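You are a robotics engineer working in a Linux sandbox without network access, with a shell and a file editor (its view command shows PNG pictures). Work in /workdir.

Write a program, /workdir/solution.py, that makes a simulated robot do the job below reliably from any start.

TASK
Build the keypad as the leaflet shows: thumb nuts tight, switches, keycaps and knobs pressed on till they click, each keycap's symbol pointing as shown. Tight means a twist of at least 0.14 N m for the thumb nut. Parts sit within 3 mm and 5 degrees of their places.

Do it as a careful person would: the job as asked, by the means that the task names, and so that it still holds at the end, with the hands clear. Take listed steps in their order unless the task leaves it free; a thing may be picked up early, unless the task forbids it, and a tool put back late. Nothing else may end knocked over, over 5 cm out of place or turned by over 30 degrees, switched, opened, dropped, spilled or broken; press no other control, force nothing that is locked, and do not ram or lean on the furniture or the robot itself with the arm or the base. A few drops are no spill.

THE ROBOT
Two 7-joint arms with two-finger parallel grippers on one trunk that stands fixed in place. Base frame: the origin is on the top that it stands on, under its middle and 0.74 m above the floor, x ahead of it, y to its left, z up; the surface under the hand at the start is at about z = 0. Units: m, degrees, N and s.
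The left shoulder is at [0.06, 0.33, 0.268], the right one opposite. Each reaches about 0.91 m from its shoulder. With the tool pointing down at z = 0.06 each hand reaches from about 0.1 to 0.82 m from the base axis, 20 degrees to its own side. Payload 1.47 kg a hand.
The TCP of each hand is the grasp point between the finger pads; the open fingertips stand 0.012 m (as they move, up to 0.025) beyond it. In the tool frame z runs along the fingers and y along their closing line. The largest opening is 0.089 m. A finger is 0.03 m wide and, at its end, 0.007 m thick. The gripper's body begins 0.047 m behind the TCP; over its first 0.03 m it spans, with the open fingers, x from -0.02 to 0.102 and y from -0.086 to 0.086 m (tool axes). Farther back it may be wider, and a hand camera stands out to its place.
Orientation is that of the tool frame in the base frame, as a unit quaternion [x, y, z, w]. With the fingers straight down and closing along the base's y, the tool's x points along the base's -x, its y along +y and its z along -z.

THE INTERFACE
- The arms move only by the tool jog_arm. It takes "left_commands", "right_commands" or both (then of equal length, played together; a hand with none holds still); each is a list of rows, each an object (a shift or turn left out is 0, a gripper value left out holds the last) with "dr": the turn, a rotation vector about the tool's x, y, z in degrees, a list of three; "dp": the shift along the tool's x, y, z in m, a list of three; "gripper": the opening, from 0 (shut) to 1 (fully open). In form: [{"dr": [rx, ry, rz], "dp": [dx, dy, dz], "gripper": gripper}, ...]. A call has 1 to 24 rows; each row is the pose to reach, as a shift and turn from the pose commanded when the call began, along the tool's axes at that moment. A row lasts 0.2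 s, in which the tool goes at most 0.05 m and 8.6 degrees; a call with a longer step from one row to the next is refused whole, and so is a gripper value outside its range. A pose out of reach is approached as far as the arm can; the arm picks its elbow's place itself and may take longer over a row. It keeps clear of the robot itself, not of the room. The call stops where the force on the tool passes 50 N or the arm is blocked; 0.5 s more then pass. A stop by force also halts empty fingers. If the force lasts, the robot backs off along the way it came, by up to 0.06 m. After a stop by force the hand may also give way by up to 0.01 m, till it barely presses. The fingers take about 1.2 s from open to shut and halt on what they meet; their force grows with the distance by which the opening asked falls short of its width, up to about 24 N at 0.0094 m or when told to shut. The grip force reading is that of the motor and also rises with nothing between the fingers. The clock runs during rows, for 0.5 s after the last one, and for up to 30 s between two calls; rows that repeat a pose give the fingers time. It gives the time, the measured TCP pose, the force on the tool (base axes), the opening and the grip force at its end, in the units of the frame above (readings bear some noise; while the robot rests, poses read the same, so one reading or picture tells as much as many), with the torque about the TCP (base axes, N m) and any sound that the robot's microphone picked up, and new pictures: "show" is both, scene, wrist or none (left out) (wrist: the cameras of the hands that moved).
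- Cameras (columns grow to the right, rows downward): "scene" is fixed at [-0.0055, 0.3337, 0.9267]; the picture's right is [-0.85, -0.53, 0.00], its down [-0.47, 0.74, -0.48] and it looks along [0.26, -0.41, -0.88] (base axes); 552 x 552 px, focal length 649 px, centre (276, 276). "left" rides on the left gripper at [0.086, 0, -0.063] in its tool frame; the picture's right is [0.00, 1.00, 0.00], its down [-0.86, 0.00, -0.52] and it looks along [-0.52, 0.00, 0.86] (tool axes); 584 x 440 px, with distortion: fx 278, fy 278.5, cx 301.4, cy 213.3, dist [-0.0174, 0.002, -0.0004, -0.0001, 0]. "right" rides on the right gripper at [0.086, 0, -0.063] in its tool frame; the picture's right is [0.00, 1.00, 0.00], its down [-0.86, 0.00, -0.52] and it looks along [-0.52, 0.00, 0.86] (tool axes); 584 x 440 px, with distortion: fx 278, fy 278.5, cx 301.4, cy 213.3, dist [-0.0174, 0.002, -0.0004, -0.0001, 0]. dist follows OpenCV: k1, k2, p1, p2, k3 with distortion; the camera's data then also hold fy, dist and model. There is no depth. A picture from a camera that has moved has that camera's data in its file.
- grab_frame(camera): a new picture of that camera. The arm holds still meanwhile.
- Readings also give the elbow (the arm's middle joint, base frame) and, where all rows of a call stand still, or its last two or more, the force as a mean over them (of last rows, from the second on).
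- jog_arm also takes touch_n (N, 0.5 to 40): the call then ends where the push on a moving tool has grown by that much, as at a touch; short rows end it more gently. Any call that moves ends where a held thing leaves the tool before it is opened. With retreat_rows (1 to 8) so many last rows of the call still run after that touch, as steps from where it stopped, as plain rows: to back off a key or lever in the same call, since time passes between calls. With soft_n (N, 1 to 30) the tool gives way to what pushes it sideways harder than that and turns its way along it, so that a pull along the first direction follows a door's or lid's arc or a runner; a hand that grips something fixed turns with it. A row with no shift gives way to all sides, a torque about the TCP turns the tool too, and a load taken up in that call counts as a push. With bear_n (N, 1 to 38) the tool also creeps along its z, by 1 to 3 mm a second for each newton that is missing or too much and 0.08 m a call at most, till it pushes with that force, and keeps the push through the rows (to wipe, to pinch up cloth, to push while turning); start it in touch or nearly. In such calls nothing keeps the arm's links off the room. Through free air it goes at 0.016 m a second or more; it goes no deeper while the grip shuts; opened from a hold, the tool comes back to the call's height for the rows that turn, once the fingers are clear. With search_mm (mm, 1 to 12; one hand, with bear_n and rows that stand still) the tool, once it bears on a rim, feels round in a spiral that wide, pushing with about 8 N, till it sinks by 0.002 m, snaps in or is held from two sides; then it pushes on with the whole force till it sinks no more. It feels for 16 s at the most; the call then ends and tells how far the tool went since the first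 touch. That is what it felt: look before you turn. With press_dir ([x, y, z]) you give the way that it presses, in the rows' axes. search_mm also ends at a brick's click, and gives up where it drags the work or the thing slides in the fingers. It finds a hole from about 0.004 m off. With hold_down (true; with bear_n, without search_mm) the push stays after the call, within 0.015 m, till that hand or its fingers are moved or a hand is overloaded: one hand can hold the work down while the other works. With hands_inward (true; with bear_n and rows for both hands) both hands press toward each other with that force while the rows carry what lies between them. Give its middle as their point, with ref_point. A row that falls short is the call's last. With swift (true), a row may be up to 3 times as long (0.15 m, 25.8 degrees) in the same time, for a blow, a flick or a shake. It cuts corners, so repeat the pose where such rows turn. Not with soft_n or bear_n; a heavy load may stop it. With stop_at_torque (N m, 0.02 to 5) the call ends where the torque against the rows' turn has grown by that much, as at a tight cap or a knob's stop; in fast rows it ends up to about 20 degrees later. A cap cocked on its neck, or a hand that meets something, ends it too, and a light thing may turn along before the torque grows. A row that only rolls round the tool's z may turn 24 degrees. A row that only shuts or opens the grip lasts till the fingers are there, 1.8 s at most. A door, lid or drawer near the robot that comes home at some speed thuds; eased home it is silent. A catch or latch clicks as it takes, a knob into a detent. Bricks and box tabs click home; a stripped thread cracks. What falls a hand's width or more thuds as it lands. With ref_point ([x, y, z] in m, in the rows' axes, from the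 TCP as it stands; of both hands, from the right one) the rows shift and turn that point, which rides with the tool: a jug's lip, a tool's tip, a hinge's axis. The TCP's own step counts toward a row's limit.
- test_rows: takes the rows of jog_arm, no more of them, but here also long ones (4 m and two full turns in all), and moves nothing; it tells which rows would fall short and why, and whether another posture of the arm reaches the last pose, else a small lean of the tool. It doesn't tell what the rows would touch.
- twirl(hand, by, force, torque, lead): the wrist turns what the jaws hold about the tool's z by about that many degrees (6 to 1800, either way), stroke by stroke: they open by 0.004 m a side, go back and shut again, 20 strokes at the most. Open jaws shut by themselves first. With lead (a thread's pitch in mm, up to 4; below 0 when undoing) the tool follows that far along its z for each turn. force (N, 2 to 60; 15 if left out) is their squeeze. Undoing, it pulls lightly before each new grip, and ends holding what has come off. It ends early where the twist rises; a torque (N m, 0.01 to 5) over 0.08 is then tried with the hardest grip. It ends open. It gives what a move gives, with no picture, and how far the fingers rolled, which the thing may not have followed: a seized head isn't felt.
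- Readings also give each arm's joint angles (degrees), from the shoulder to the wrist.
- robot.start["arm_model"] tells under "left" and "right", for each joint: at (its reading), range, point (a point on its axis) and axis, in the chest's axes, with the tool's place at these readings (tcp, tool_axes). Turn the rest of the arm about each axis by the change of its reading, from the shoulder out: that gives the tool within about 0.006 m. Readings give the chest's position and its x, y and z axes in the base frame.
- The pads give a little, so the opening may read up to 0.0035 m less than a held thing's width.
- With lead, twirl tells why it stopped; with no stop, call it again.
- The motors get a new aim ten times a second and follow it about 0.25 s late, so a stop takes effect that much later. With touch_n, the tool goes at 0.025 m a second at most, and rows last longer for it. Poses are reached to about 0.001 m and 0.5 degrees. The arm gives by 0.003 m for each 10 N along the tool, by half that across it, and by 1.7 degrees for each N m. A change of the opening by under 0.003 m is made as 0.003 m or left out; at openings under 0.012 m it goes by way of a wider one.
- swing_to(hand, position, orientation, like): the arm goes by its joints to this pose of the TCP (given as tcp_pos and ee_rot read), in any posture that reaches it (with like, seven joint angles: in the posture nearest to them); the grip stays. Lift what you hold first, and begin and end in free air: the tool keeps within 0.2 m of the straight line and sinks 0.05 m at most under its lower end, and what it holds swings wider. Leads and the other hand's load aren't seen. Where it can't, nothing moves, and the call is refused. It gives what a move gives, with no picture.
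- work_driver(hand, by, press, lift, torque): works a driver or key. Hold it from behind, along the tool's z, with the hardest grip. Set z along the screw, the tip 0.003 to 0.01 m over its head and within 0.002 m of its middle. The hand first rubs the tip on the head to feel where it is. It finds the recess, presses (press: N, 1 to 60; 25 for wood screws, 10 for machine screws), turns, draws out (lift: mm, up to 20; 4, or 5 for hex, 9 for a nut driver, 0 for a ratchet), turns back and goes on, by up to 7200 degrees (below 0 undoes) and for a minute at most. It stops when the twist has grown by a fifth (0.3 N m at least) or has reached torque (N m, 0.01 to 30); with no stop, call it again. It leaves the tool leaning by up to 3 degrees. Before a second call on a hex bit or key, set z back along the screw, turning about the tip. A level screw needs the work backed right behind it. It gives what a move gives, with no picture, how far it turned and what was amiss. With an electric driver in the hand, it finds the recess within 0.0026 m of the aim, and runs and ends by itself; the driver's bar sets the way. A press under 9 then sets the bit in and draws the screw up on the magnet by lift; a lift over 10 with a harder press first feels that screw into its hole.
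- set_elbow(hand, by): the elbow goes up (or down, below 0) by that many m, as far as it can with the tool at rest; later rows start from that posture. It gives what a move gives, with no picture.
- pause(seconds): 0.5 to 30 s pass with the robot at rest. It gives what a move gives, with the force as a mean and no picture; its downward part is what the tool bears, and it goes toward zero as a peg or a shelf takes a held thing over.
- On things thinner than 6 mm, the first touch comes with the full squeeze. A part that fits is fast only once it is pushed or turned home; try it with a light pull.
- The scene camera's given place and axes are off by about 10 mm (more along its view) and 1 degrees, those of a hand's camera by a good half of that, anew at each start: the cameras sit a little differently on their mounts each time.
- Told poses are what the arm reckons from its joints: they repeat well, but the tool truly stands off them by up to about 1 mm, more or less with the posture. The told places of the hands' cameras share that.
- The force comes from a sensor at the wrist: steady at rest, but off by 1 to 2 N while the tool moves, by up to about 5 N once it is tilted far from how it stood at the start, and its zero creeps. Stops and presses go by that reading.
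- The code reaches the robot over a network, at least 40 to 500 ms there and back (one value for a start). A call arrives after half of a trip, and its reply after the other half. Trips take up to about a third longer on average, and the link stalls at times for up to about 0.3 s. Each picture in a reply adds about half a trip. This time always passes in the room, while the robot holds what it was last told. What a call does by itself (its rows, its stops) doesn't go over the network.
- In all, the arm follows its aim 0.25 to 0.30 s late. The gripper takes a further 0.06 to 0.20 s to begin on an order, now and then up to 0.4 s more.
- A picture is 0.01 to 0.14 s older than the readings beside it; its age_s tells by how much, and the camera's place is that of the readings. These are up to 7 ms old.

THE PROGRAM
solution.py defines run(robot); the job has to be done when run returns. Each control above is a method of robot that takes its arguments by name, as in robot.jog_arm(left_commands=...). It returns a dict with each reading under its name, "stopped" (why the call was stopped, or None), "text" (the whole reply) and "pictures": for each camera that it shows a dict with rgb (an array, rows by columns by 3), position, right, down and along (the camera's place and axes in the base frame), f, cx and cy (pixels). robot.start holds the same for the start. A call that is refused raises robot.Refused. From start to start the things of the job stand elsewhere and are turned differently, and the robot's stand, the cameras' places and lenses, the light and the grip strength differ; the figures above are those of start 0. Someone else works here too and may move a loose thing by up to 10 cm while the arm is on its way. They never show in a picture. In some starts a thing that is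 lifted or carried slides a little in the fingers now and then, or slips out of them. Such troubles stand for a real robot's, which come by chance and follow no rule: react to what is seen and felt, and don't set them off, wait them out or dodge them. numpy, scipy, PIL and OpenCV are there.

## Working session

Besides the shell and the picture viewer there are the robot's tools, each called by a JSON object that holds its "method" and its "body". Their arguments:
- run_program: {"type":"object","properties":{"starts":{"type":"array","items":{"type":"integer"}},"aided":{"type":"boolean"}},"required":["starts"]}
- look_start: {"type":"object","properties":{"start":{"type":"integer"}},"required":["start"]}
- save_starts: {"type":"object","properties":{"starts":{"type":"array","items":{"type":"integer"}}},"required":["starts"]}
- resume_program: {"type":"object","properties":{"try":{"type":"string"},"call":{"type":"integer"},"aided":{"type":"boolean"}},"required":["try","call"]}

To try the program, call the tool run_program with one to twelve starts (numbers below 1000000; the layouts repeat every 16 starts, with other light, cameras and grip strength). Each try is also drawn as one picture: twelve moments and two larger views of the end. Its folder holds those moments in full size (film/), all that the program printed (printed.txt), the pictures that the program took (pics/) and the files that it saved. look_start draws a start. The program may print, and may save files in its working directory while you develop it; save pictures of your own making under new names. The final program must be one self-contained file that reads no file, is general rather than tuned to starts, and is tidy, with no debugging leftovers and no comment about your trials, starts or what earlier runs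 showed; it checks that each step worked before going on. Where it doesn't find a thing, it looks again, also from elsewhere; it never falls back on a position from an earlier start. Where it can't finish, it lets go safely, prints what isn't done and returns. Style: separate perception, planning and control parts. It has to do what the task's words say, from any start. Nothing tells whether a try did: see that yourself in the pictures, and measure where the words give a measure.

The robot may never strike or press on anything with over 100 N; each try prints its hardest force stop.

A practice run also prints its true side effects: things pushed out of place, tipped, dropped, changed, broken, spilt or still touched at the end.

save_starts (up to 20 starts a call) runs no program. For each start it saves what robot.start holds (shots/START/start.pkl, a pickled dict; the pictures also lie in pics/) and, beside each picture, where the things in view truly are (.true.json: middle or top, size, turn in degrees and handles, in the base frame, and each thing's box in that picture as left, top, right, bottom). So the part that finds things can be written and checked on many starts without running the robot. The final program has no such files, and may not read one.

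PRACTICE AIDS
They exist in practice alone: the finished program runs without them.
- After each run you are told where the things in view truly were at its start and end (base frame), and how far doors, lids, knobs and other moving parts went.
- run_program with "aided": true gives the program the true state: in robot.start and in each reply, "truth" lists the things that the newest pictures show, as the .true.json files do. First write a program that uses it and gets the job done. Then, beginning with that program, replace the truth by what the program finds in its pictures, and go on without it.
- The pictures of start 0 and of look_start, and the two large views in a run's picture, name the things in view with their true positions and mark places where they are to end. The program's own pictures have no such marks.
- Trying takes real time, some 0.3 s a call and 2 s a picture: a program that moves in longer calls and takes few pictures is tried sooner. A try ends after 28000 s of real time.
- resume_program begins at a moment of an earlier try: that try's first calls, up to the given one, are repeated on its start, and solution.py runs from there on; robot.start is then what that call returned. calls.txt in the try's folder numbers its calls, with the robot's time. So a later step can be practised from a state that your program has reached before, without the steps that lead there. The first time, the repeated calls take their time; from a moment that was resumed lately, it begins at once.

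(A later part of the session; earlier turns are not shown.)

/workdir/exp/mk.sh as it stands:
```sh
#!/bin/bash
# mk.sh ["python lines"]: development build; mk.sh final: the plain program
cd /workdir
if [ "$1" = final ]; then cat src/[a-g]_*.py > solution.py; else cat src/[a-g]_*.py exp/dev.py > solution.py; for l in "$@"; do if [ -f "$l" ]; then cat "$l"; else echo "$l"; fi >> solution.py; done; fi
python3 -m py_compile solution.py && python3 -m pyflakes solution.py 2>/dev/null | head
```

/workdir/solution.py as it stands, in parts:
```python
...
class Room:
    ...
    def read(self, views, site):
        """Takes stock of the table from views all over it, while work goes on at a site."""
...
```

View /workdir/runs/046_start48/film.png

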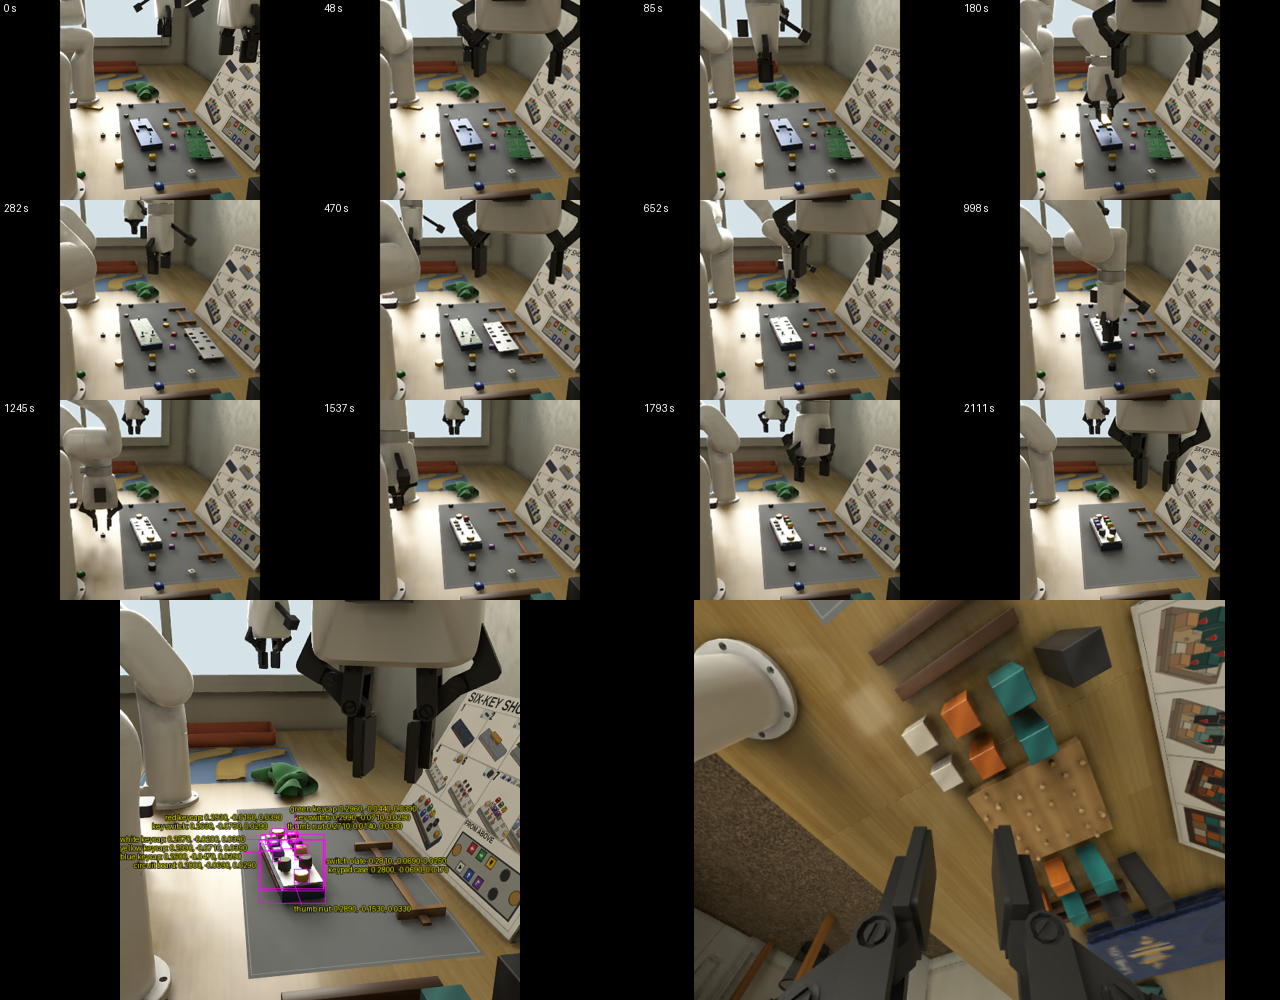

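```bash
cd /workdir; grep -l Traceback runs/0[34]*/log.txt; cat src/a_geometry.py src/c_views.py
```

```text
"""Builds the six-key shortcut keypad with a two-armed robot.

The file has five parts: geometry and part models, perception, planning,
control, and the job that ties them together. Lengths are in metres and angles
in degrees; part models are written in millimetres. Poses are 4 x 4 matrices.
"""

import contextlib
import functools
import itertools
import math
import operator
from dataclasses import dataclass, replace

import cv2
import numpy as np
from scipy.spatial.transform import Rotation

MM = 0.001
HANDS = ("left", "right")
by_score = operator.itemgetter(0)  # Sorts tuples that begin with a score or a cost.


# ==========================================================================
# Geometry
# ==========================================================================

def make_pose(rotation=np.eye(3), position=(0, 0, 0)):
    pose = np.eye(4)
    pose[:3, :3], pose[:3, 3] = rotation, position
    return pose


def shift(x=0.0, y=0.0, z=0.0):
    return make_pose(position=(x, y, z))


def turn(axis, degrees):
    return make_pose(Rotation.from_euler(axis, degrees, degrees=True).as_matrix())


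def flat_pose(x, y, z, yaw):
    return shift(x, y, z) @ turn("z", yaw)


def invert(pose):
    return make_pose(pose[:3, :3].T, -pose[:3, :3].T @ pose[:3, 3])


def transform(pose, points):
    return np.asarray(points) @ pose[:3, :3].T + pose[:3, 3]


def small_pose(vector):
    """The pose given by a shift and a rotation vector in radians."""
    return make_pose(Rotation.from_rotvec(vector[3:]).as_matrix(), vector[:3])


def rotation_vector(pose):
    return Rotation.from_matrix(pose[:3, :3]).as_rotvec(degrees=True)


def yaw_of(pose):
    return np.degrees(np.arctan2(pose[1, 0], pose[0, 0]))


def tilt_of(pose):
    return np.degrees(np.arccos(min(1.0, abs(pose[2, 2]))))


def wrap(angle, period=360.0):
    return (angle + period / 2) % period - period / 2


def separation(pose, other):
    return np.linalg.norm(pose[:3, 3] - other[:3, 3])


def gap(pose, other):
    """The horizontal distance between two poses."""
    return np.linalg.norm(pose[:2, 3] - other[:2, 3])


def unit(vectors):
    return vectors / np.maximum(np.linalg.norm(vectors, axis=-1, keepdims=True), 1e-12)


def rectangle(half_x, half_y, x=0.0, y=0.0):
    return np.array([(1, -1), (1, 1), (-1, 1), (-1, -1)]) * (half_x, half_y) + (x, y)


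def circle(radius, x=0.0, y=0.0, corners=24):
    angles = np.arange(corners) * 2 * np.pi / corners
    return radius * np.stack([np.cos(angles), np.sin(angles)], 1) + (x, y)


def cross(arm_x, half_y, half_x, arm_y):
    """The outline of two crossed bars, one along x and one along y."""
    half = [(arm_x, -half_y), (arm_x, half_y), (half_x, half_y), (half_x, arm_y),
            (-half_x, arm_y), (-half_x, half_y)]
    return np.concatenate([half, np.negative(half)])


def lift_ring(outline, z):
    return np.column_stack([outline, np.full(len(outline), z)]) * MM


class Solid:
    """A convex body between two outlines that run counter-clockwise."""

    def __init__(self, low, z_low, high, z_high):
        self.low, self.high = lift_ring(low, z_low), lift_ring(high, z_high)
        self.sides = unit(np.cross(np.roll(self.low, -1, 0) - self.low, self.high - self.low))
        self.normals = np.vstack([self.sides, (0, 0, -1), (0, 0, 1)])
        self.offsets = np.r_[np.sum(self.sides * self.low, 1), -z_low * MM, z_high * MM]
        self.corners = np.vstack([self.low, self.high])

    def depth(self, points):
        """How far the points lie inside (below 0: about how far outside)."""
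        return np.min(self.offsets - points @ self.normals.T, axis=-1)

    def hides(self, points, eye, margin):
        near = points @ self.normals.T - self.offsets - margin
        far = eye @ self.normals.T - self.offsets - margin
        crossing = near / np.where(near == far, 1e-12, near - far)
        enter = np.where(near > 0, np.where(far < 0, crossing, 2.0), 0.0).max(1)
        leave = np.where((far > 0) & (near <= 0), crossing, 1.0).min(1)
        return enter < leave


class Shape:
    """A part as solids and as sample points on the edges that a camera can see."""

    def __init__(self, spacing):
        self.spacing = spacing * MM
        self.solids = []
        self.edges = np.zeros((0, 16))

    def line(self, start, end, face_a, face_b, weight=1.0, outline_only=False, ridge=False):
        length = np.linalg.norm(end - start)
        count = max(1, int(length / self.spacing))
        along = (np.arange(count)[:, None] + 0.5) / count
        common = np.r_[(end - start) / length, face_a, face_b, length / count, weight,
                       outline_only, ridge]
        rows = np.hstack([start + along * (end - start), np.tile(common, (count, 1))])
        self.edges = np.vstack([self.edges, rows])

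    def mark(self, outline, z, up=1, **style):
        """An outline on a level face."""
        ring = lift_ring(outline, z)
        for start, end in zip(ring, np.roll(ring, -1, 0)):
            self.line(start, end, (0, 0, up), (0, 0, up), **style)

    def body(self, low, z_low, z_high, high=None, foot=0.5, top=1.0, sides=1.0):
        """A solid; foot, top and sides weigh its lower, upper and rising edges."""
        solid = Solid(low, z_low, low if high is None else high, z_high)
        self.solids.append(solid)
        count = len(low)
        for i, normal in enumerate(solid.sides):
            j = (i + 1) % count
            if foot:
                self.line(solid.low[i], solid.low[j], normal, (0, 0, -1), foot)
            if top:
                self.line(solid.high[i], solid.high[j], normal, (0, 0, 1), top)
            if sides:
                self.line(solid.low[j], solid.high[j], normal, solid.sides[j], sides,
                          outline_only=count > 4)

    def facing(self, eye):
        """The edge samples that the part itself doesn't hide from an eye in its frame."""
        rays = eye - self.edges[:, :3]
        sees_a = np.sum(rays * self.edges[:, 6:9], 1) > 0
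        sees_b = np.sum(rays * self.edges[:, 9:12], 1) > 0
        edges = self.edges[np.where(self.edges[:, 14] > 0, sees_a ^ sees_b, sees_a | sees_b)]
        for solid in self.solids:
            edges = edges[~solid.hides(edges[:, :3], eye, -0.05 * MM)]
        return edges

    def add(self, other, pose):
        """Takes in another shape that stands upright at a pose in this one's frame."""
        edges = other.edges.copy()
        edges[:, :3] = transform(pose, edges[:, :3])
        edges[:, 3:12] = (edges[:, 3:12].reshape(-1, 3, 3) @ pose[:3, :3].T).reshape(-1, 9)
        self.edges = np.vstack([self.edges, edges])
        for solid in other.solids:
            low, high = (transform(pose, ring) / MM for ring in (solid.low, solid.high))
            self.solids.append(Solid(low[:, :2], low[0, 2], high[:, :2], high[0, 2]))

    @property
    def corners(self):
        return np.vstack([solid.corners for solid in self.solids])

    @property
    def size(self):
        return np.ptp(self.corners, axis=0)

    @property
    def middle(self):
        return shift(z=self.size[2] / 2)


# ==========================================================================
# Perception: pictures, and fitting models to their edges
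# ==========================================================================

def sample(image, pixels, interpolation=cv2.INTER_LINEAR):
    """The image's values at pixels of any array shape."""
    flat = pixels.reshape(-1, 2)
    padded = np.zeros((len(flat) // 1024 + 1, 1024, 2), np.float32)
    padded.reshape(-1, 2)[:len(flat)] = flat
    values = cv2.remap(image, padded, None, interpolation).reshape(padded.size // 2, -1)
    return values[:len(flat)].reshape(pixels.shape[:-1] + image.shape[2:])


def gradients(image, blur):
    smooth = cv2.GaussianBlur(image, (0, 0), blur)
    return cv2.Scharr(smooth, -1, 1, 0, scale=1 / 32), cv2.Scharr(smooth, -1, 0, 1, scale=1 / 32)


def direction_field(gx, gy, floor):
    """Edge directions as doubled-angle vectors whose length saturates at 1."""
    xx, yy, xy = (np.mean(a * b, axis=2) for a, b in ((gx, gx), (gy, gy), (gx, gy)))
    return np.dstack([xx - yy, 2 * xy]) / (xx + yy + floor ** 2)[..., None]


class Lens:
    """What is known of one hand's camera."""

    def __init__(self):
        self.mount = CAMERA_MOUNT.copy()
        self.grey = np.array([0.0, 0.0, np.log(100)])


class View:
    """One picture of a hand's camera, with the pose of the tool that took it."""

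    EDGE_FLOOR = 2.5

    def __init__(self, picture, lens, tool, opening):
        self.picture, self.lens, self.tool, self.opening = picture, lens, tool, opening
        self.rgb = np.ascontiguousarray(picture["rgb"], np.uint8)
        self.size = np.array(self.rgb.shape[1::-1])
        self.focal = np.array([picture["f"], picture.get("fy", picture["f"])])
        self.centre = np.array([picture["cx"], picture["cy"]])
        self.distortion = np.array(picture.get("dist", np.zeros(5)), float)
        self.gx, self.gy = gradients(self.lifted, 0.6)
        self.blockers = [(solid, tool) for solid in finger_solids(opening)]
        self.fields, self.tints = {}, None

    @property
    def lifted(self):
        """The picture with its dark tones brightened."""
        return cv2.LUT(self.rgb, np.float32(255 * np.linspace(0, 1, 256) ** 0.8))

    @property
    def camera(self):
        return self.tool @ self.lens.mount

    @property
    def eye(self):
        return self.camera[:3, 3]

    def to_pixels(self, local):
        """Pixels of points that are given in the camera's frame."""
        x, y = (local[..., i] / np.maximum(local[..., 2], 1e-4) for i in (0, 1))
        k1, k2, p1, p2, k3 = self.distortion[:5]
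        r2 = np.minimum(x * x + y * y, 4.0)
        radial = 1 + r2 * (k1 + r2 * (k2 + r2 * k3))
        inside = r2 < 4.0
        bent = np.stack([x * radial + inside * (2 * p1 * x * y + p2 * (r2 + 2 * x * x)),
                         y * radial + inside * (p1 * (r2 + 2 * y * y) + 2 * p2 * x * y)], -1)
        return bent * self.focal + self.centre

    def project(self, points):
        return self.to_pixels(transform(invert(self.camera), points))

    def rays(self, pixels):
        matrix = np.array([(self.focal[0], 0, self.centre[0]), (0, self.focal[1], self.centre[1]),
                           (0, 0, 1)])
        flat = cv2.undistortPoints(np.reshape(pixels, (-1, 1, 2)).astype(float), matrix,
                                   self.distortion)[:, 0]
        return unit(np.column_stack([flat, np.ones(len(flat))]) @ self.camera[:3, :3].T)

    def hide_behind(self, shape, pose):
        self.blockers += [(solid, pose) for solid in shape.solids]

    def sees(self, points, blockers=()):
        """Which points lie in the picture and aren't hidden."""
        pixels = self.project(points)
        seen = np.all((pixels > 4) & (pixels < self.size - 5), axis=1)
        for solid, pose in itertools.chain(self.blockers, blockers):
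            back = invert(pose)
            seen[seen] = ~solid.hides(transform(back, points[seen]), transform(back, self.eye),
                                      0.8 * MM)
        return seen

    def clear_pixels(self, blockers=()):
        """A mask of the pixels that neither the hand nor the blockers cover."""
        mask = np.zeros(self.rgb.shape[:2], np.float32)
        mask[3:-30, 3:-3] = 1
        for solid, pose in itertools.chain(self.blockers, blockers):
            local = transform(invert(self.camera) @ pose, solid.corners)
            if local[:, 2].min() > 5 * MM:
                cv2.fillConvexPoly(mask, cv2.convexHull(self.to_pixels(local).astype(np.int32)), 0)
        return cv2.erode(mask, np.ones((3, 3)))

    def edge_field(self, blur):
        if blur not in self.fields:
            field = direction_field(self.gx, self.gy, self.EDGE_FLOOR)
            self.fields[blur] = cv2.GaussianBlur(field, (0, 0), blur)
        return self.fields[blur]


class Outline:
    """The edges of a shape at a pose, as one view should show them."""

    def __init__(self, view, shape, pose, blockers=()):
        edges = shape.facing(transform(invert(pose), view.eye))
        edges = edges[view.sees(transform(pose, edges[:, :3]), blockers)]
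        self.view, self.local = view, edges[:, :3]
        self.points = transform(pose, self.local)
        self.pixels = view.project(self.points)
        step = view.project(self.points + 1e-4 * edges[:, 3:6] @ pose[:3, :3].T) - self.pixels
        self.tangents = unit(step)
        self.normals = self.tangents[:, ::-1] * (1, -1)
        length = np.linalg.norm(step, axis=1) * edges[:, 12] / 1e-4
        self.weights = edges[:, 13] * np.minimum(length / 2, 1)
        self.ridge = edges[:, 15] > 0

    def measure(self, reach):
        """The way from each sample to the picture's nearest edge, and that edge's clarity."""
        steps = np.arange(-reach - 1.5, reach + 1.6, 0.5)
        line = self.pixels[:, None] + steps[None, :, None] * self.normals[:, None]
        pixels = np.stack([line + side * self.tangents[:, None] for side in (-0.7, 0.7)])
        gx, gy = (sample(g, pixels, cv2.INTER_CUBIC).mean(0) for g in (self.view.gx, self.view.gy))
        across = gx * self.normals[:, None, :1] + gy * self.normals[:, None, 1:]
        along = gx * self.tangents[:, None, :1] + gy * self.tangents[:, None, 1:]
        light = across.mean(2)
        strength = np.where(self.ridge[:, None], np.maximum(light[:, :-4] - light[:, 4:], 0),
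                            np.sqrt(np.mean(across ** 2, 2))[:, 2:-2])
        steps = steps[2:-2]
        inner = strength[:, 1:-1]
        peaks = (inner >= strength[:, :-2]) & (inner > strength[:, 2:])
        merit = peaks * inner * np.exp(-0.5 * (steps[1:-1] / (0.6 * reach)) ** 2)
        rows, best = np.arange(len(merit)), merit.argmax(1) + 1
        before, peak, after = (strength[rows, best + i] for i in (-1, 0, 1))
        bend = np.minimum(before - 2 * peak + after, -1e-6)
        offsets = steps[best] + 0.25 * np.clip((before - after) / bend, -1, 1)
        askew = np.mean(along[rows, best + 2] ** 2, 1)
        clarity = (merit.max(1) > 0) * peak ** 2 / (peak ** 2 + 2 * askew + View.EDGE_FLOOR ** 2)
        return offsets, clarity

    def pull(self, reach):
        """Each sample's way to its edge, and its weight in a robust fit."""
        offsets, clarity = self.measure(reach)
        return offsets, self.weights * clarity / (1 + (offsets / (0.3 * reach)) ** 2)

    def slopes(self, pivot):
        """How each sample moves along its normal as the shape shifts or turns about pivot."""
        local = transform(invert(self.view.camera), self.points)
        flat = self.normals * self.view.focal
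        slope = np.column_stack([flat, -np.sum(flat * local[:, :2], 1) / local[:, 2]])
        slope = slope / local[:, 2:] @ self.view.camera[:3, :3].T
        return np.hstack([slope, np.cross(self.points - pivot, slope)])


def play(xy=20.0, z=0.0, tilt=0.0, yaw=20.0):
    """How far a fit may stray from its first guess: millimetres and degrees."""
    return np.maximum(np.r_[xy * MM, xy * MM, z * MM, np.radians([tilt, tilt, yaw])], 1e-7)


def nudge(pose, vector):
    """A pose shifted, and turned about its own origin, along the axes of the room."""
    return make_pose(small_pose(vector)[:3, :3] @ pose[:3, :3], pose[:3, 3] + vector[:3])


def refine(shape, pose, views, freedom, reaches=(4, 3, 2, 1.5, 1.5), blockers=(), guess=None):
    """Moves the pose till the shape's edges lie on those in the views."""
    guess = pose if guess is None else guess
    prior = 0.3 / freedom ** 2
    for reach in reaches:
        strayed = np.r_[pose[:3, 3] - guess[:3, 3],
                        np.radians(rotation_vector(pose @ invert(guess)))]
        normal, pull = np.diag(prior), -prior * strayed
        for view in views:
            outline = Outline(view, shape, pose, blockers)
            offsets, weights = outline.pull(reach)
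            slopes = outline.slopes(pose[:3, 3])
            normal = normal + slopes.T @ (slopes * weights[:, None])
            pull = pull + slopes.T @ (weights * offsets)
        pose = nudge(pose, np.linalg.solve(normal, pull))
    return pose


def support(shape, pose, views, blockers=()):
    """The share of the shape's visible edges that the views bear out."""
    found = total = 0.0
    for view in views:
        outline = Outline(view, shape, pose, blockers)
        offsets, clarity = outline.measure(1.5)
        found += np.sum(outline.weights * clarity * (np.abs(offsets) < 0.9))
        total += np.sum(outline.weights)
    return found / max(total, 8.0)


def search(shape, pose, views, moves, blur, blockers):
    """The best of the poses that the moves (shifts in the room) lead to: (score, pose)."""
    scores, total = np.zeros(len(moves)), 1e-6
    for view in views:
        outline = Outline(view, shape, pose, blockers)
        used = np.flatnonzero(~outline.ridge)
        used = used[::max(1, len(used) // 120)]
        nx, ny = outline.normals[used].T
        wanted = np.stack([nx * nx - ny * ny, 2 * nx * ny], 1) * outline.weights[used, None]
        pixels = view.project(outline.points[used] + moves[:, None])
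        scores += np.sum(sample(view.edge_field(blur), pixels) * wanted, axis=(1, 2))
        total += outline.weights[used].sum()
    return scores.max() / total, shift(*moves[scores.argmax()]) @ pose


def grid(reach, step, z_reach=0.0):
    """Shifts on a grid, for search(); in millimetres."""
    flat = np.arange(-(reach // step), reach // step + 1) * step
    rising = np.arange(-(z_reach // step), z_reach // step + 1) * step
    return np.array(list(itertools.product(flat, flat, rising))) * MM


def calibrate_on_fingers(views):
    """Finds how a camera sits on its hand from where its pictures show the open fingers."""
    lens = views[0].lens
    lens.mount = CAMERA_MOUNT
    picture = dict(views[0].picture, rgb=np.mean([view.rgb for view in views], 0).round())
    mean = View(picture, lens, np.eye(4), FULL_OPENING)
    mean.blockers = []
    shape, moves = finger_outline(), grid(20, 2, 20)
    outline = Outline(mean, shape, np.eye(4))
    pixels = mean.project(outline.points[::2] + moves[:, None])
    gx, gy = (sample(g.mean(2), pixels) for g in gradients(mean.lifted, 2.5))
    outward = -gx * outline.normals[::2, 0] - gy * outline.normals[::2, 1]
    pose = shift(*moves[np.argmax(np.tanh(outward / 6).sum(1))])
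    pose = refine(shape, pose, [mean], play(20, 20, 1, 1), (6, 5, 4, 3, 2, 1.5, 1.5, 1.5))
    lens.mount = invert(pose) @ CAMERA_MOUNT


def calibrate_on_parts(views, fits):
    """Turns a camera's mount about the TCP till its views agree on the fits (shape, pose)."""
    lens, poses = views[0].lens, [pose for _, pose in fits]
    freedom = np.concatenate([play(0, 0, 0.3, 0.3)] + [play(5, 5, 1, 2)] * len(fits))
    for reach in (6, 5, 4, 3, 2, 1.5, 1.5):
        normal, pull = np.diag(0.3 / freedom ** 2), np.zeros(len(freedom))
        for view, i in itertools.product(views, range(len(fits))):
            outline = Outline(view, fits[i][0], poses[i])
            offsets, weights = outline.pull(reach)
            slopes = np.zeros((len(offsets), len(freedom)))
            slopes[:, 3:6] = -outline.slopes(view.tool[:3, 3])[:, 3:] @ view.tool[:3, :3]
            slopes[:, 6 * i + 6:6 * i + 12] = outline.slopes(poses[i][:3, 3])
            normal += slopes.T @ (slopes * weights[:, None])
            pull += slopes.T @ (weights * offsets)
        steps = np.linalg.solve(normal, pull).reshape(-1, 6)
        lens.mount = small_pose(steps[0]) @ lens.mount
        poses = [nudge(pose, step) for pose, step in zip(poses, steps[1:])]
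```

```bash
cd /workdir; cat src/d_detection.py
```

```text
# ==========================================================================
# Perception: finding the parts on the table
# ==========================================================================

CELL = 0.0015
MAP_X, MAP_Y = np.arange(-0.12, 0.62, CELL), np.arange(-0.55, 0.55, CELL)
MAP_POINTS = np.stack(np.meshgrid(MAP_X, MAP_Y), -1)
MAP_SIZE = MAP_POINTS.shape[:2]


def to_cells(points):
    return (points[..., :2] - MAP_POINTS[0, 0]) / CELL


def to_tints(rgb):
    logs = np.log(np.float32(rgb) + 3)
    return np.stack([logs[..., 0] - logs[..., 1], logs[..., 2] - logs[..., 1], logs.mean(-1)], -1)


def likeness(tints, name):
    """From 0 to 1, how much the tints are like the colour of that name."""
    tint = np.float32(TINTS[name])
    vivid = np.hypot(*tint[:2])
    spread = np.float32([0.08 + 0.12 * vivid, 0.08 + 0.14 * vivid, min(0.17 + vivid, 0.5)])
    offset = tints - tint
    if vivid < 0.1:
        offset[..., 2] *= np.where(offset[..., 2] * tint[2] > 0, 0.3, 1)
    return np.exp(-0.5 * np.sum((offset / spread) ** 2, -1))


def find_grey(views):
    """The mat's tint in one camera: the commonest nearly neutral colour ahead of the robot."""
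    points = np.array(list(itertools.product(np.arange(0.1, 0.42, 0.008),
                                             np.arange(-0.3, 0.3, 0.008), [0])))
    tints = np.vstack([to_tints(sample(view.rgb, view.project(points[view.sees(points)])))
                       for view in views])
    grey = np.zeros(3)
    for radius in (0.25, 0.18, 0.12, 0.08, 0.08):
        grey = np.median(tints[np.linalg.norm(tints[:, :2] - grey[:2], axis=1) < radius], 0)
    return grey


def tint_picture(view):
    """A picture's tints against the mat, with its exposure levelled by the bare table."""
    if view.tints is None:
        smooth = cv2.GaussianBlur(np.float32(view.rgb), (0, 0), 0.8)
        tints = to_tints(smooth) - np.float32(view.lens.grey)
        few = tints[::6, ::6][view.clear_pixels()[::6, ::6] > 0]
        table = np.maximum(*(likeness(few * (1, 1, 0.25), name) for name in ("mat", "wood"))) > 0.5
        tints[..., 2] -= np.median(few[table, 2]) if table.sum() > 300 else 0
        view.tints = tints
    return view.tints


def fuse(views, z, blockers, measure):
    """Lays the views on the map at a height, and gives the mean of a measure over them.

    The measure takes a view and the pixel of each cell, and returns a stack of maps.
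    """
    points = np.dstack([MAP_POINTS[::4, ::4], np.full(MAP_POINTS[::4, ::4].shape[:2], z)])
    coarse = np.float32(to_cells(MAP_POINTS) / 4)
    total, mean = np.zeros(MAP_SIZE, np.float32), 0
    for view in views:
        steepness = (view.eye[2] - z) / np.linalg.norm(points - view.eye, axis=-1)
        layers = np.dstack([view.project(points), np.where(steepness > 0.5, steepness ** 3, 0)])
        layers = cv2.remap(np.float32(layers), coarse, None, cv2.INTER_LINEAR, None,
                           cv2.BORDER_REPLICATE)
        pixels = np.ascontiguousarray(layers[..., :2])
        weight = layers[..., 2] * cv2.remap(view.clear_pixels(blockers), pixels, None,
                                            cv2.INTER_NEAREST)
        mean, total = mean + weight[..., None] * measure(view, pixels), total + weight
    return mean / (total[..., None] + 0.05)


def colour_measure(*names):
    def measure(view, pixels):
        tints = tint_picture(view)[::2, ::2]
        return np.dstack([cv2.remap(likeness(tints, name), pixels / 2, None, cv2.INTER_LINEAR)
                          for name in names])
    return measure


def edge_measure(view, pixels):
    flat = cv2.remap(view.lifted, pixels, None, cv2.INTER_LINEAR)
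    return direction_field(*gradients(flat, 0.5), 2 * View.EDGE_FLOOR)


def kernel_offsets(reach):
    count = int(reach / CELL) + 1
    return np.stack(np.mgrid[-count:count + 1, -count:count + 1][::-1], -1) * CELL


def correlate(image, kernel):
    return cv2.filter2D(np.ascontiguousarray(image), -1, kernel, borderType=cv2.BORDER_CONSTANT)


def patch_score(colour_map, size, yaw):
    """How well the colour fills a rectangle at each cell, and stays out of its border."""
    offsets = kernel_offsets(np.hypot(*size[:2]) / 2 + 0.012) @ turn("z", yaw)[:2, :2]
    outside = np.max(np.abs(offsets) - np.array(size[:2]) / 2, -1)
    inner, border = outside < -1.5 * MM, (outside > 3 * MM) & (outside < 9 * MM)
    return correlate(colour_map, inner / inner.sum() - 1.2 * border / border.sum())


def rim_score(edge_map, radius, yaw):
    """How well edges run round each cell in a circle (yaw None) or a square."""
    offsets = kernel_offsets(1.5 * radius + 0.003)
    angle, distance = np.arctan2(offsets[..., 1], offsets[..., 0]), np.linalg.norm(offsets, axis=-1)
    normal = angle if yaw is None else angle - wrap(angle - np.radians(yaw), np.pi / 2)
    near = np.exp(-0.5 * ((distance * np.cos(angle - normal) - radius) / MM) ** 2)
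    halves = []
    for start in np.radians(range(0, 360, 90)) + np.radians(yaw or 0):
        half = near * (np.cos(angle - start) > 0)
        halves.append(correlate(edge_map[..., 0], half * np.cos(2 * normal) / half.sum())
                      + correlate(edge_map[..., 1], half * np.sin(2 * normal) / half.sum()))
    return np.min(halves, 0)


def peaks(scores, spacing, count, least):
    """The highest, well parted cells of a stack of maps, as (score, x, y, index of the map)."""
    best, found = np.max(scores, 0), []
    while len(found) < count and best.max() > least:
        row, column = np.unravel_index(best.argmax(), best.shape)
        index = np.argmax([score[row, column] for score in scores])
        found.append((best[row, column], MAP_X[column], MAP_Y[row], index))
        cv2.circle(best, (int(column), int(row)), int(spacing / CELL), 0, -1)
    return found


def best_views(views, shape, pose, count):
    """The views that show the most of a shape, and the largest."""
    corners = transform(pose, shape.corners[::3])
    merits = [view.sees(corners).mean() ** 2 / np.linalg.norm(view.eye - pose[:3, 3]) ** 2
              for view in views]
    return [views[i] for i in np.argsort(merits)[::-1][:count] if merits[i] > 0.15 * max(merits)]


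def silhouette(view, name):
    """A view that shows nothing but where one colour lies."""
    mask = 255 * np.minimum(3 * likeness(tint_picture(view), name), 1)
    return View(dict(view.picture, rgb=mask[..., None].repeat(3, 2)), view.lens, view.tool,
                view.opening)


def stripe_side(pose, views):
    """The case's pose, turned so that the orange stripe is on its front."""
    def redness(side):
        points = transform(side, np.array(list(itertools.product(
            np.arange(-60, 61, 8), [-31], np.arange(3, 18, 1.0)))) * MM)
        values = []
        for view in views:
            if transform(invert(side), view.eye)[1] < -0.06 and view.sees(points).mean() > 0.5:
                tints = sample(tint_picture(view), view.project(points)).reshape(-1, 15, 3)
                values.append(np.median(tints[..., 0], 0).max() - TINTS["case"][0])
        return max(values, default=0.3)
    return max((pose, pose @ turn("z", 180)), key=redness)


def find_large(kind, views, blockers=(), believable=lambda pose: True, floor=0.0):
    """The best match for a large part that lies, flat or not, near a height: (support, pose)."""
    shape, fits, yaws = SHAPES[kind], [(0.0, None)], np.arange(0, 180, 5)
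    slab = Shape(4)
    slab.body(rectangle(*shape.size[:2] / 2 / MM), 0, 2, foot=0, sides=0)
    colour_map = fuse(views, floor + 0.014, () if floor else blockers, colour_measure(kind))[..., 0]
    scores = [patch_score(colour_map, shape.size, yaw) for yaw in yaws]
    for _, x, y, index in peaks(scores, max(0.4 * shape.size[0], 0.05), 7, 0.1):
        flat = flat_pose(x, y, floor, yaws[index])
        near = best_views(views, shape, flat, 6)
        nearby = [search(shape, flat @ turn("z", yaw), near, grid(12, 2), 1.5, blockers)
                  for yaw in range(-9, 10, 3)]
        guesses = [(pose, play(z=0.3), 0.08) for pose in (flat, max(nearby, key=by_score)[1])]
        if kind != "case":
            raised = refine(slab, flat @ shift(z=0.012), [silhouette(view, kind) for view in near],
                            play(z=20, tilt=20), (14, 12, 10, 8, 6, 4, 3), blockers)
            raised = raised @ shift(z=0.002 - shape.solids[0].high[0, 2])
            guesses += [(flat_pose(*raised[:3, 3], yaw_of(raised)), play(z=5), 0.05),
                        (raised, play(z=5, tilt=5), 0)]
        for (pose, freedom, bonus), flip in itertools.product(guesses, (0, 180)):
            pose = refine(shape, pose @ turn("z", flip), near, freedom, (6, 5, 4, 3, 2, 1.5, 1.5),
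                          blockers)
            lowest = transform(pose, shape.corners)[:, 2].min()
            if lowest > -4 * MM and believable(pose @ shape.middle):
                fits.append((support(shape, pose, near, blockers) * (1 + bonus), pose))
        if max(fit[0] for fit in fits) > 0.65:
            break
    return max(fits, key=by_score)


def settle(pose):
    """A level part's pose, and its play in height: hardly any if it lies on the table."""
    return (shift(z=-pose[2, 3]) @ pose, 0.05) if abs(pose[2, 3]) < 2.5 * MM else (pose, 1.0)


def read_symbol(kind, pose, views, blockers=()):
    """The four ways that a keycap may face as (how well its symbol matches, pose), best first."""
    steps, moves = np.arange(-5.5, 5.6, 0.5), grid(1.5, 0.5)
    face = np.array(list(itertools.product(steps, steps)))
    depths = [cv2.pointPolygonTest(np.float32(SYMBOLS[kind]), point, True) for point in face]
    ink = np.tanh(np.multiply(depths, -2 if kind in DARK_SYMBOLS else 2))
    inks = np.array([np.rot90(ink.reshape(len(steps), -1), turns).ravel() for turns in range(4)])
    points, matches = transform(pose, lift_ring(face, CAP_HEIGHT)), np.zeros((4, len(moves)))
    for view in views:
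        seen = view.sees(points, blockers)
        if seen.mean() > 0.6:
            light = sample(view.lifted, view.project(points[seen] + moves[:, None])).mean(-1)
            matches += np.corrcoef(inks[:, seen], light + 1e-3 * ink[seen])[:4, 4:] / len(views)
    return sorted(((match.max(), shift(*moves[match.argmax()]) @ pose @ turn("z", 90 * turns))
                   for turns, match in enumerate(matches)), key=by_score, reverse=True)


def fit_upright(kind, guess, views, reach, blockers=()):
    """Fits a small part that stands upright within reach (mm) of a guess: (support, pose)."""
    shape = SHAPES["cap" if kind in CAP_COLOURS else kind]
    guess, rise = settle(guess)
    freedom = play(5, rise, 0, 0 if kind in ROUND else 20)
    guesses = [search(shape, guess @ turn("z", yaw), views, grid(reach, 1), 1.0, blockers)
               for yaw in ([0] if kind in ROUND else range(-45, 45, 15))]
    pose = refine(shape, max(guesses, key=by_score)[1], views, freedom, (2, 1.5, 1.5), blockers)
    if kind in CAP_COLOURS:
        pose = refine(SHAPES[kind], read_symbol(kind, pose, views, blockers)[0][1], views, freedom,
                      (2, 1.5, 1.5), blockers)
    return support(SHAPES[kind], pose, views, blockers), pose


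def rim_scores(edge_map):
    """For each kind of small part, its rim's score maps and the yaws that they stand for."""
    yaws = range(0, 90, 15)
    caps = [rim_score(edge_map, 0.008, yaw) for yaw in yaws], yaws
    return {"nut": ([rim_score(edge_map, 0.0106, None)], [0]),
            "knob": ([rim_score(edge_map, 0.0097, None)], [0]),
            "switch": ([rim_score(edge_map, 0.007, yaw) for yaw in yaws], yaws),
            **{colour: caps for colour in CAP_COLOURS}}


def find_small(views, blockers):
    """The small parts that stand upright on the table, as (kind, pose)."""
    colours = fuse(views, 0.010, blockers, colour_measure(*SMALL))
    rims = rim_scores(fuse(views, 0.0115, blockers, edge_measure))
    fits = []
    for layer, kind in enumerate(SMALL):
        colour = np.sqrt(cv2.GaussianBlur(colours[..., layer], (0, 0), 2.5))
        scores, yaws = rims[kind]
        for score, x, y, index in peaks([rim * colour for rim in scores], 0.012,
                                        2 + 2 * COUNTS[kind], 0.06):
            guess = flat_pose(x, y, 0, yaws[index])
            near = best_views(views, SHAPES[kind], guess, 4)
            quality, pose = fit_upright(kind, guess, near, 2, blockers)
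            if quality > 0.42:
                fits.append((quality ** 2 * np.sqrt(score), kind, pose))
    found = []
    for _, kind, pose in sorted(fits, key=by_score, reverse=True):
        room = sum(other == kind for other, _ in found) < COUNTS[kind]
        if room and all(gap(pose, other) > 0.013 for _, other in found):
            found.append((kind, pose))
    return found


def fit_tumbled(kind, middle, views, reach, blockers=()):
    """Fits a small part that lies any way up with its middle near a point: (support, pose).

    Under a low point lies the table, so that each way of resting has its own height.
    """
    shape = SHAPES["cap" if kind in CAP_COLOURS else kind]
    on_table, guesses = middle[2] < 0.015, []
    for tilt in RESTING_TILTS.get(kind, RESTING_TILTS["cap"]):
        level, rest = tilt in (0, 180), turn("x", tilt) @ invert(shape.middle)
        z = -transform(rest, shape.corners)[:, 2].min() if on_table else middle[2]
        moves = grid(reach, reach / 4, 0) if on_table else grid(reach, reach / 3, reach)
        ways = [search(shape, flat_pose(*middle[:2], z, yaw) @ rest, views, moves, 1.5, blockers)
                for yaw in range(0, 360 if not level else 1 if kind in ROUND else 90, 15)]
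        guesses += sorted(ways, key=by_score, reverse=True)[:4]
    fits = []
    for _, guess in guesses:
        for freedom in (play(5, 0.1, 0.5, 15), play(5, 3, 10, 15)):
            pose = refine(shape, guess, views, freedom, (4, 3, 2, 1.5, 1.5), blockers)
            fits.append((support(shape, pose, views, blockers) - 0.2 * freedom[3], pose))
    return max(fits, key=by_score)


def find_fallen(kind, views, blockers, levels):
    """Fits (support, pose) of a small part in any way of lying, at the likeliest places.

    The levels pair heights with masks of where to search there.
    """
    places = []
    for z, mask in levels:
        colour = fuse(views, z, blockers if z < 0.015 else (), colour_measure(kind))[..., 0]
        score = patch_score(colour, (0.015, 0.015), 0) * mask
        places += [np.array([x, y, z]) for _, x, y, _ in peaks([score], 0.015, 4, 0.08)]
    return [fit_tumbled(kind, place, best_views(views, SHAPES[kind], shift(*place), 4), 6, blockers)
            for place in places]


def table_measure(view, pixels):
    """Where a view shows the mat or bare wood, and where the mat alone."""
    tints, wood = tint_picture(view), np.float32(TINTS["wood"][:2])
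    woodiness = np.clip(tints[..., :2] @ wood / (wood @ wood), 0, 1.15)
    table = ((np.linalg.norm(tints[..., :2] - woodiness[..., None] * wood, axis=-1) < 0.12)
             & (tints[..., 2] > -0.6) & (tints[..., 2] < 0.25 + 0.5 * woodiness))
    printed = cv2.morphologyEx(tints[..., 2], cv2.MORPH_BLACKHAT, np.ones((9, 9))) > 0.18
    table &= (cv2.dilate(np.uint8(printed), np.ones((13, 13))) == 0) | (woodiness > 0.6)
    return cv2.remap(np.float32(np.dstack([table, table & (woodiness < 0.25)])), pixels, None,
                     cv2.INTER_LINEAR)


def disc(diameter):
    return cv2.getStructuringElement(cv2.MORPH_ELLIPSE, (int(diameter / CELL) | 1,) * 2)


def covered_cells(body, pose):
    """A mask of the cells under a solid or a shape."""
    hull = cv2.convexHull(np.int32(np.round(to_cells(transform(pose, body.corners)))))
    return cv2.fillConvexPoly(np.zeros(MAP_SIZE, np.uint8), hull, 1) > 0


def find_clutter(views, blockers):
    """A map of how high unknown things may stand: no steeper than a heap on what they cover."""
    shares = fuse(views, 0, blockers, table_measure)
    mat = cv2.morphologyEx(np.uint8(shares[..., 1] > 0.5), cv2.MORPH_OPEN, disc(0.012))
    on_mat = cv2.morphologyEx(mat, cv2.MORPH_CLOSE, disc(0.04)) > 0
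    covered = np.zeros(MAP_SIZE, np.uint8)
    for solid, pose in blockers:
        covered |= covered_cells(solid, pose)
    bare = np.where(on_mat, shares[..., 1], shares[..., 0]) > 0.55
    bare = cv2.morphologyEx(bare | cv2.dilate(covered, disc(0.025)), cv2.MORPH_CLOSE, disc(0.008))
    bare = cv2.morphologyEx(bare, cv2.MORPH_OPEN, disc(0.02))
    _, labels, sizes, _ = cv2.connectedComponentsWithStats(bare)
    clutter = np.uint8(labels != 1 + sizes[1:, cv2.CC_STAT_AREA].argmax())
    depth = cv2.distanceTransform(clutter, cv2.DIST_L2, 5) * CELL
    return clutter * np.minimum(0.008 + 1.8 * depth, 0.25)
```

```bash
cd /workdir; cat src/d_room.py
```

```text
# ==========================================================================
# Perception: what lies where
# ==========================================================================

@dataclass(eq=False)
class Part:
    """A doubtful part has been handled or has turned up in a new place, and may have toppled."""
    kind: str
    pose: np.ndarray
    doubtful: bool = False

    @property
    def name(self):
        return NAMES[self.kind]

    @property
    def shape(self):
        return SHAPES[self.kind]

    @property
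    def corners(self):
        return transform(self.pose, self.shape.corners)

    @property
    def middle(self):
        return self.pose @ self.shape.middle

    @property
    def toppled(self):
        return self.pose[2, 2] < np.cos(np.radians(45 if self.kind in LARGE else 20))

    @property
    def blockers(self):
        return [(solid, self.pose) for solid in self.shape.solids]

    def look_closer(self, views, blockers):
        """Fits the part afresh in one close view or two; tells whether the last one shows it."""
        if self.kind in LARGE:
            level = tilt_of(self.pose) < 0.01
            pose, rise = settle(self.pose) if level else (self.pose, 3)
            poses = [refine(self.shape, pose, views, play(5, rise, 3 * (not level), 5),
                            (10, 8, 6, 4, 3, 2, 1.5, 1.5), blockers)] * len(views)
        elif len(views) == 1 and tilt_of(self.pose) < 3 and not self.toppled:
            poses = [fit_upright(self.kind, self.pose, views, 8, blockers)[1]]
        else:
            freedom = play(3, 0.05, 0, 8 * (self.kind not in ROUND or self.toppled))
            guesses = [search(self.shape, self.pose, [view], grid(2, 0.5), 1.0, blockers)[1]
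                       for view in views]
            poses = [refine(self.shape, guess, [view], freedom, (2, 1.5, 1.5), blockers)
                     for guess, view in zip(guesses, views)]
        marks = [support(self.shape, pose, [view], blockers) for pose, view in zip(poses, views)]
        seen = marks[-1] > (0.33 if self.kind in LARGE else max(0.36, 0.6 * marks[0]))
        if seen:
            self.pose = make_pose(poses[0][:3, :3], np.mean([pose[:3, 3] for pose in poses], 0))
        return seen

    def look_round(self, views, blockers):
        """Finds how a small part lies, from views on several sides; tells whether they show it."""
        quality, self.pose = fit_tumbled(self.kind, self.middle[:3, 3], views, 8, blockers)
        if tilt_of(self.pose) < 3 and not self.toppled:
            level = flat_pose(*self.pose[:3, 3], yaw_of(self.pose))
            quality, self.pose = fit_upright(self.kind, level, views, 1, blockers)
        self.doubtful = False
        colour = colour_share(self, views, blockers)
        return colour > 0.4 and quality + 0.2 * colour > 0.52


def colour_share(part, views, blockers=()):
    """How much of a part's body shows its colour in the views, leaving glare out."""
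    spread = np.linspace(-0.35, 0.35, 6)
    top = part.shape.solids[0].high[0, 2] if part.kind in LARGE else part.shape.size[2]
    points = transform(part.pose, np.array(list(itertools.product(spread, spread, (0.3, 0.7))))
                       * (*part.shape.size[:2], top))
    values = []
    for view in views:
        pixels = view.project(points[view.sees(points, blockers)])
        pixels = pixels[sample(view.rgb, pixels).max(-1, initial=0) < 245]
        values += list(likeness(sample(tint_picture(view), pixels), part.kind) > 0.1)
    return np.mean(values) if values else 1.0


def see_in_hand(part, held, view, resting):
    """Fits a held part near a pose in the tool's frame: (support, pose in that frame)."""
    if part.kind in WIDE:
        freedom, reaches = play(5, 3, 5, 5), (8, 6, 4, 3, 2, 1.5, 1.5)
    else:
        freedom = play(2, 0, 0, 0) if resting else play(0.03, 2, 1, 0)  # The jaws keep it square.
        reaches = (4, 3, 2, 1.5, 1.5)
    pose = refine(part.shape, view.tool @ held, [view], freedom, reaches)
    return support(part.shape, pose, [view]), invert(view.tool) @ pose


def calibrate(views):
    """Finds each camera's mount and colour cast from its views of the fingers and large parts."""
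    for own in views.values():
        calibrate_on_fingers(own)
        own[0].lens.grey = find_grey(own)
    parts, every = [], sum(views.values(), [])
    for kind in ("board", "plate", "case", "weight"):
        quality, pose = find_large(kind, every, [b for part in parts for b in part.blockers])
        if quality > 0.5:
            parts.append(Part(kind, pose))
    for own in views.values():
        calibrate_on_parts(own, [(part.shape, part.pose) for part in parts])


class Room:
    """What is known of the table: the keypad so far, the loose parts and the clutter."""

    def __init__(self):
        self.case, self.keypad, self.fitted = None, case_shape(), []
        self.loose, self.on_site = [], None
        self.clutter = np.zeros(MAP_SIZE, np.float32)
        self.failed_grasps, self.mirages = [], []

    def next_site(self, kind):
        return next((site for site in SITES if site.kind == kind and site not in self.fitted), None)

    def missing(self, kind):
        """How many parts of a kind are neither fitted nor known to lie anywhere."""
        known = self.fitted + self.loose + [part for part in (self.case, self.on_site) if part]
        return COUNTS[kind] - sum(thing.kind == kind for thing in known)

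    def believable(self, kind, pose):
        """False for a place where close looks have twice found no such part."""
        return sum(gap(pose, place) < 0.008 for sought, place in self.mirages if sought == kind) < 2

    def take_in(self, site):
        self.fitted.append(site)
        self.on_site = None
        self.keypad.add(SHAPES[site.kind], site.seat)

    def take_away(self, part):
        """Notes that a part is lifted; if it was propped up, the prop is still there."""
        if part in self.loose:
            self.loose.remove(part)
        prop = transform(part.pose, part.shape.solids[0].low)[:, 2].max()
        if part.kind in LARGE and prop > 5 * MM:
            self.add_clutter(part.shape, part.pose, prop)

    def add_clutter(self, shape, pose, height):
        """Notes that something of that height stands under a shape, or right beside it."""
        area = np.uint8(covered_cells(shape, pose))
        self.clutter = np.maximum(self.clutter, cv2.dilate(area, disc(0.03)) * np.float32(height))

    def blockers(self, but=None):
        keypad = [] if self.case is None or but is self.case else self.keypad.solids
        others = [part for part in self.loose + [self.on_site] if part and part is not but]
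        return ([(solid, self.case.pose) for solid in keypad]
                + [blocker for part in others for blocker in part.blockers])

    def blockers_near(self, part):
        middle, reach = part.middle[:3, 3], np.linalg.norm(part.shape.size) / 2 + 0.04
        return [(solid, pose) for solid, pose in self.blockers(part)
                if solid.depth(transform(invert(pose), middle)) > -reach]

    def lying_on(self, part):
        """The loose parts that cover a part, wholly or partly."""
        def height(body, points):
            if body.kind in SMALL:
                return body.middle[2, 3]
            origin, normal = body.pose[:3, 3], body.pose[:3, 2]
            return origin[2] - (points.mean(0) - origin[:2]) @ normal[:2] / normal[2]

        mine, covers = covered_cells(part.shape, part.pose), []
        for other in self.loose:
            shared = MAP_POINTS[mine & covered_cells(other.shape, other.pose)]
            if other is not part and len(shared) > 25 and (height(other, shared)
                                                           > height(part, shared) + 2 * MM):
                covers.append(other)
        return covers

    def track_keypad(self, views, guess=None, blockers=()):
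        """Fits the keypad afresh near where it was; tells whether the views show it."""
        guess = self.case.pose if guess is None else guess
        pose = refine(self.keypad, guess, views, play(5, 1, 0, 2), (8, 6, 4, 3, 2, 1.5, 1.5),
                      blockers, flat_pose(*guess[:2, 3], 0, yaw_of(guess)))
        seen = support(self.keypad, pose, views, blockers) > 0.36
        if seen:
            self.case.pose = pose
        return seen

    def find_keypad(self, views):
        """Finds the keypad again, wherever it has been moved, by the part that lies on top."""
        if self.track_keypad(best_views(views, self.keypad, self.case.pose, 5)):
            return True
        top = next((site.kind for site in (PLATE_SITE, BOARD_SITE) if site in self.fitted), "case")
        pose = find_large(top, views)[1]
        if pose is None:
            return False
        pose = flat_pose(*pose[:2, 3], 0, yaw_of(pose))
        return self.track_keypad(best_views(views, self.keypad, pose, 5), stripe_side(pose, views))

    def inspect(self, site, views):
        """The part that stands in or on a site, if the views show one."""
        shape, seat, others = SHAPES[site.kind], self.case.pose @ site.seat, []
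        if site.kind in LARGE:
            pose = refine(shape, seat, views, play(3, 5, 3, 3), (6, 5, 4, 3, 2, 1.5, 1.5))
        else:
            others = [blocker for other in self.fitted if other != site
                      for blocker in Part(other.kind, self.case.pose @ other.seat).blockers]
            rises = np.outer(np.arange(-1, site.rim - site.z + 1, 0.5), (0, 0, MM))
            pose = refine(shape, search(shape, seat, views, rises, 1.0, others)[1], views,
                          play(0.5, 2, 0, 3 * (site.kind not in ROUND)), (2, 1.5, 1.5), others)
        part = Part(site.kind, pose)
        coloured = site.kind in ROUND or colour_share(part, views, others) > 0.15
        shaped = pose[2, 3] > seat[2, 3] - 2.5 * MM and support(shape, pose, views, others) > 0.35
        return part if coloured and shaped else None

    def add_large(self, kinds, views, floors=(0.0,)):
        for kind in filter(self.missing, kinds):
            believable = functools.partial(self.believable, kind)
            quality, pose = max((find_large(kind, views, self.blockers(), believable, floor)
                                 for floor in floors), key=by_score)
            if quality > 0.5 and kind == "case":
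                self.case = Part(kind, stripe_side(pose, views))
            elif quality > 0.5:
                self.loose.append(Part(kind, pose))

    def read(self, views, site):
        """Takes stock of the table from views all over it, while work goes on at a site."""
        known, self.loose, self.on_site = self.loose, [], None
        if self.fitted:
            self.find_keypad(views)
        else:
            self.case = None
            self.add_large(("board", "plate", "case"), views)
        if self.case and site:
            near = best_views(views, SHAPES[site.kind], self.case.pose @ site.seat, 4)
            self.on_site = self.inspect(site, near)
        self.add_large(("board", "plate") if self.fitted else ("weight",), views,
                       (0.0, CASE_TOP * MM) if site else (0.0,))
        for kind, pose in find_small(views, self.blockers()):
            if self.missing(kind) and self.believable(kind, pose):
                same = [part for part in known if part.kind == kind and not part.doubtful
                        and not part.toppled and gap(part.pose, pose) < 3 * MM]
                self.loose.append(Part(kind, pose, doubtful=bool(known) and not same))
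        self.map_clutter(views)

    def map_clutter(self, views):
        self.clutter = np.float32(find_clutter(views, self.blockers()))

    def suspects(self, kind, views):
        """Where a small part may lie toppled, or on top of the keypad; the likeliest first."""
        parts = self.loose + [Part(site.kind, self.case.pose @ site.seat) for site in self.fitted]
        free = np.ones(MAP_SIZE, bool)
        for part in parts + [self.on_site]:
            if part and part.kind in SMALL:
                free &= np.linalg.norm(MAP_POINTS - part.middle[:2, 3], axis=-1) > 0.011
        for middle, radius in ROBOT_FEET:
            free &= np.linalg.norm(MAP_POINTS - middle, axis=-1) > radius
        keypad = covered_cells(self.case.shape, self.case.pose)
        levels = [(0.008, free & ~keypad & (self.clutter < 0.05)), (0.035, free & keypad),
                  (0.048, keypad)]
        found = []
        for quality, pose in find_fallen(kind, views, self.blockers(), levels):
            part = Part(kind, pose, doubtful=True)
            quality *= colour_share(part, best_views(views, part.shape, pose, 4))
            if quality > 0.2 and self.believable(kind, part.middle):
                found.append((quality, part))
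        return [part for _, part in sorted(found, key=by_score, reverse=True)]

    def has_room_for(self, part):
        """Whether a small part is missing, and nothing else is known to be where it lies."""
        return self.missing(part.kind) > 0 and all(
            solid.depth(transform(invert(pose), part.middle[:3, 3])) < -2 * MM
            for solid, pose in self.blockers())
```

```bash
cd /workdir; exp/mk.sh final; python3 - <<'EOF'
import ast,re
src=open('solution.py').read(); t=ast.parse(src)
names=[n.name for n in ast.walk(t) if isinstance(n,(ast.FunctionDef,ast.ClassDef))]
for n in t.body:
    if isinstance(n,ast.Assign):
        for x in ast.walk(n.targets[0]):
            if isinstance(x,ast.Name): names.append(x.id)
for n in set(names):
    if len(re.findall(r'\b'+n+r'\b',src))<2: print('unused',n)
print([n for n in set(names) if n.startswith('_')])
print(max(map(len,src.split('\n'))))
for m in ('rays','floors','Lens','separation','level_frame'): print(m,len(re.findall(r'\.?'+m+r'\(',src)))
EOF
grep -n "rays" solution.py; grep -n -i "start\b\|trial\|earlier\|run\b" solution.py | grep "#\|\"\"\"" 
```

```text
['__init__']
100
rays 3
floors 0
Lens 1
separation 4
level_frame 3
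171:        rays = eye - self.edges[:, :3]
172:        sees_a = np.sum(rays * self.edges[:, 6:9], 1) > 0
173:        sees_b = np.sum(rays * self.edges[:, 9:12], 1) > 0
516:    def rays(self, pixels):
2001:        self.find_strays(views["left"] + views["right"])
2004:    def find_strays(self, views):
109:    """A convex body between two outlines that run counter-clockwise."""
808:    """How well edges run round each cell in a circle (yaw None) or a square."""
1780:        """Rows for a path; their turns run on past half a turn without a jump."""
1874:        """Whether the elbow has wandered so far aside that the joints may run out."""
```

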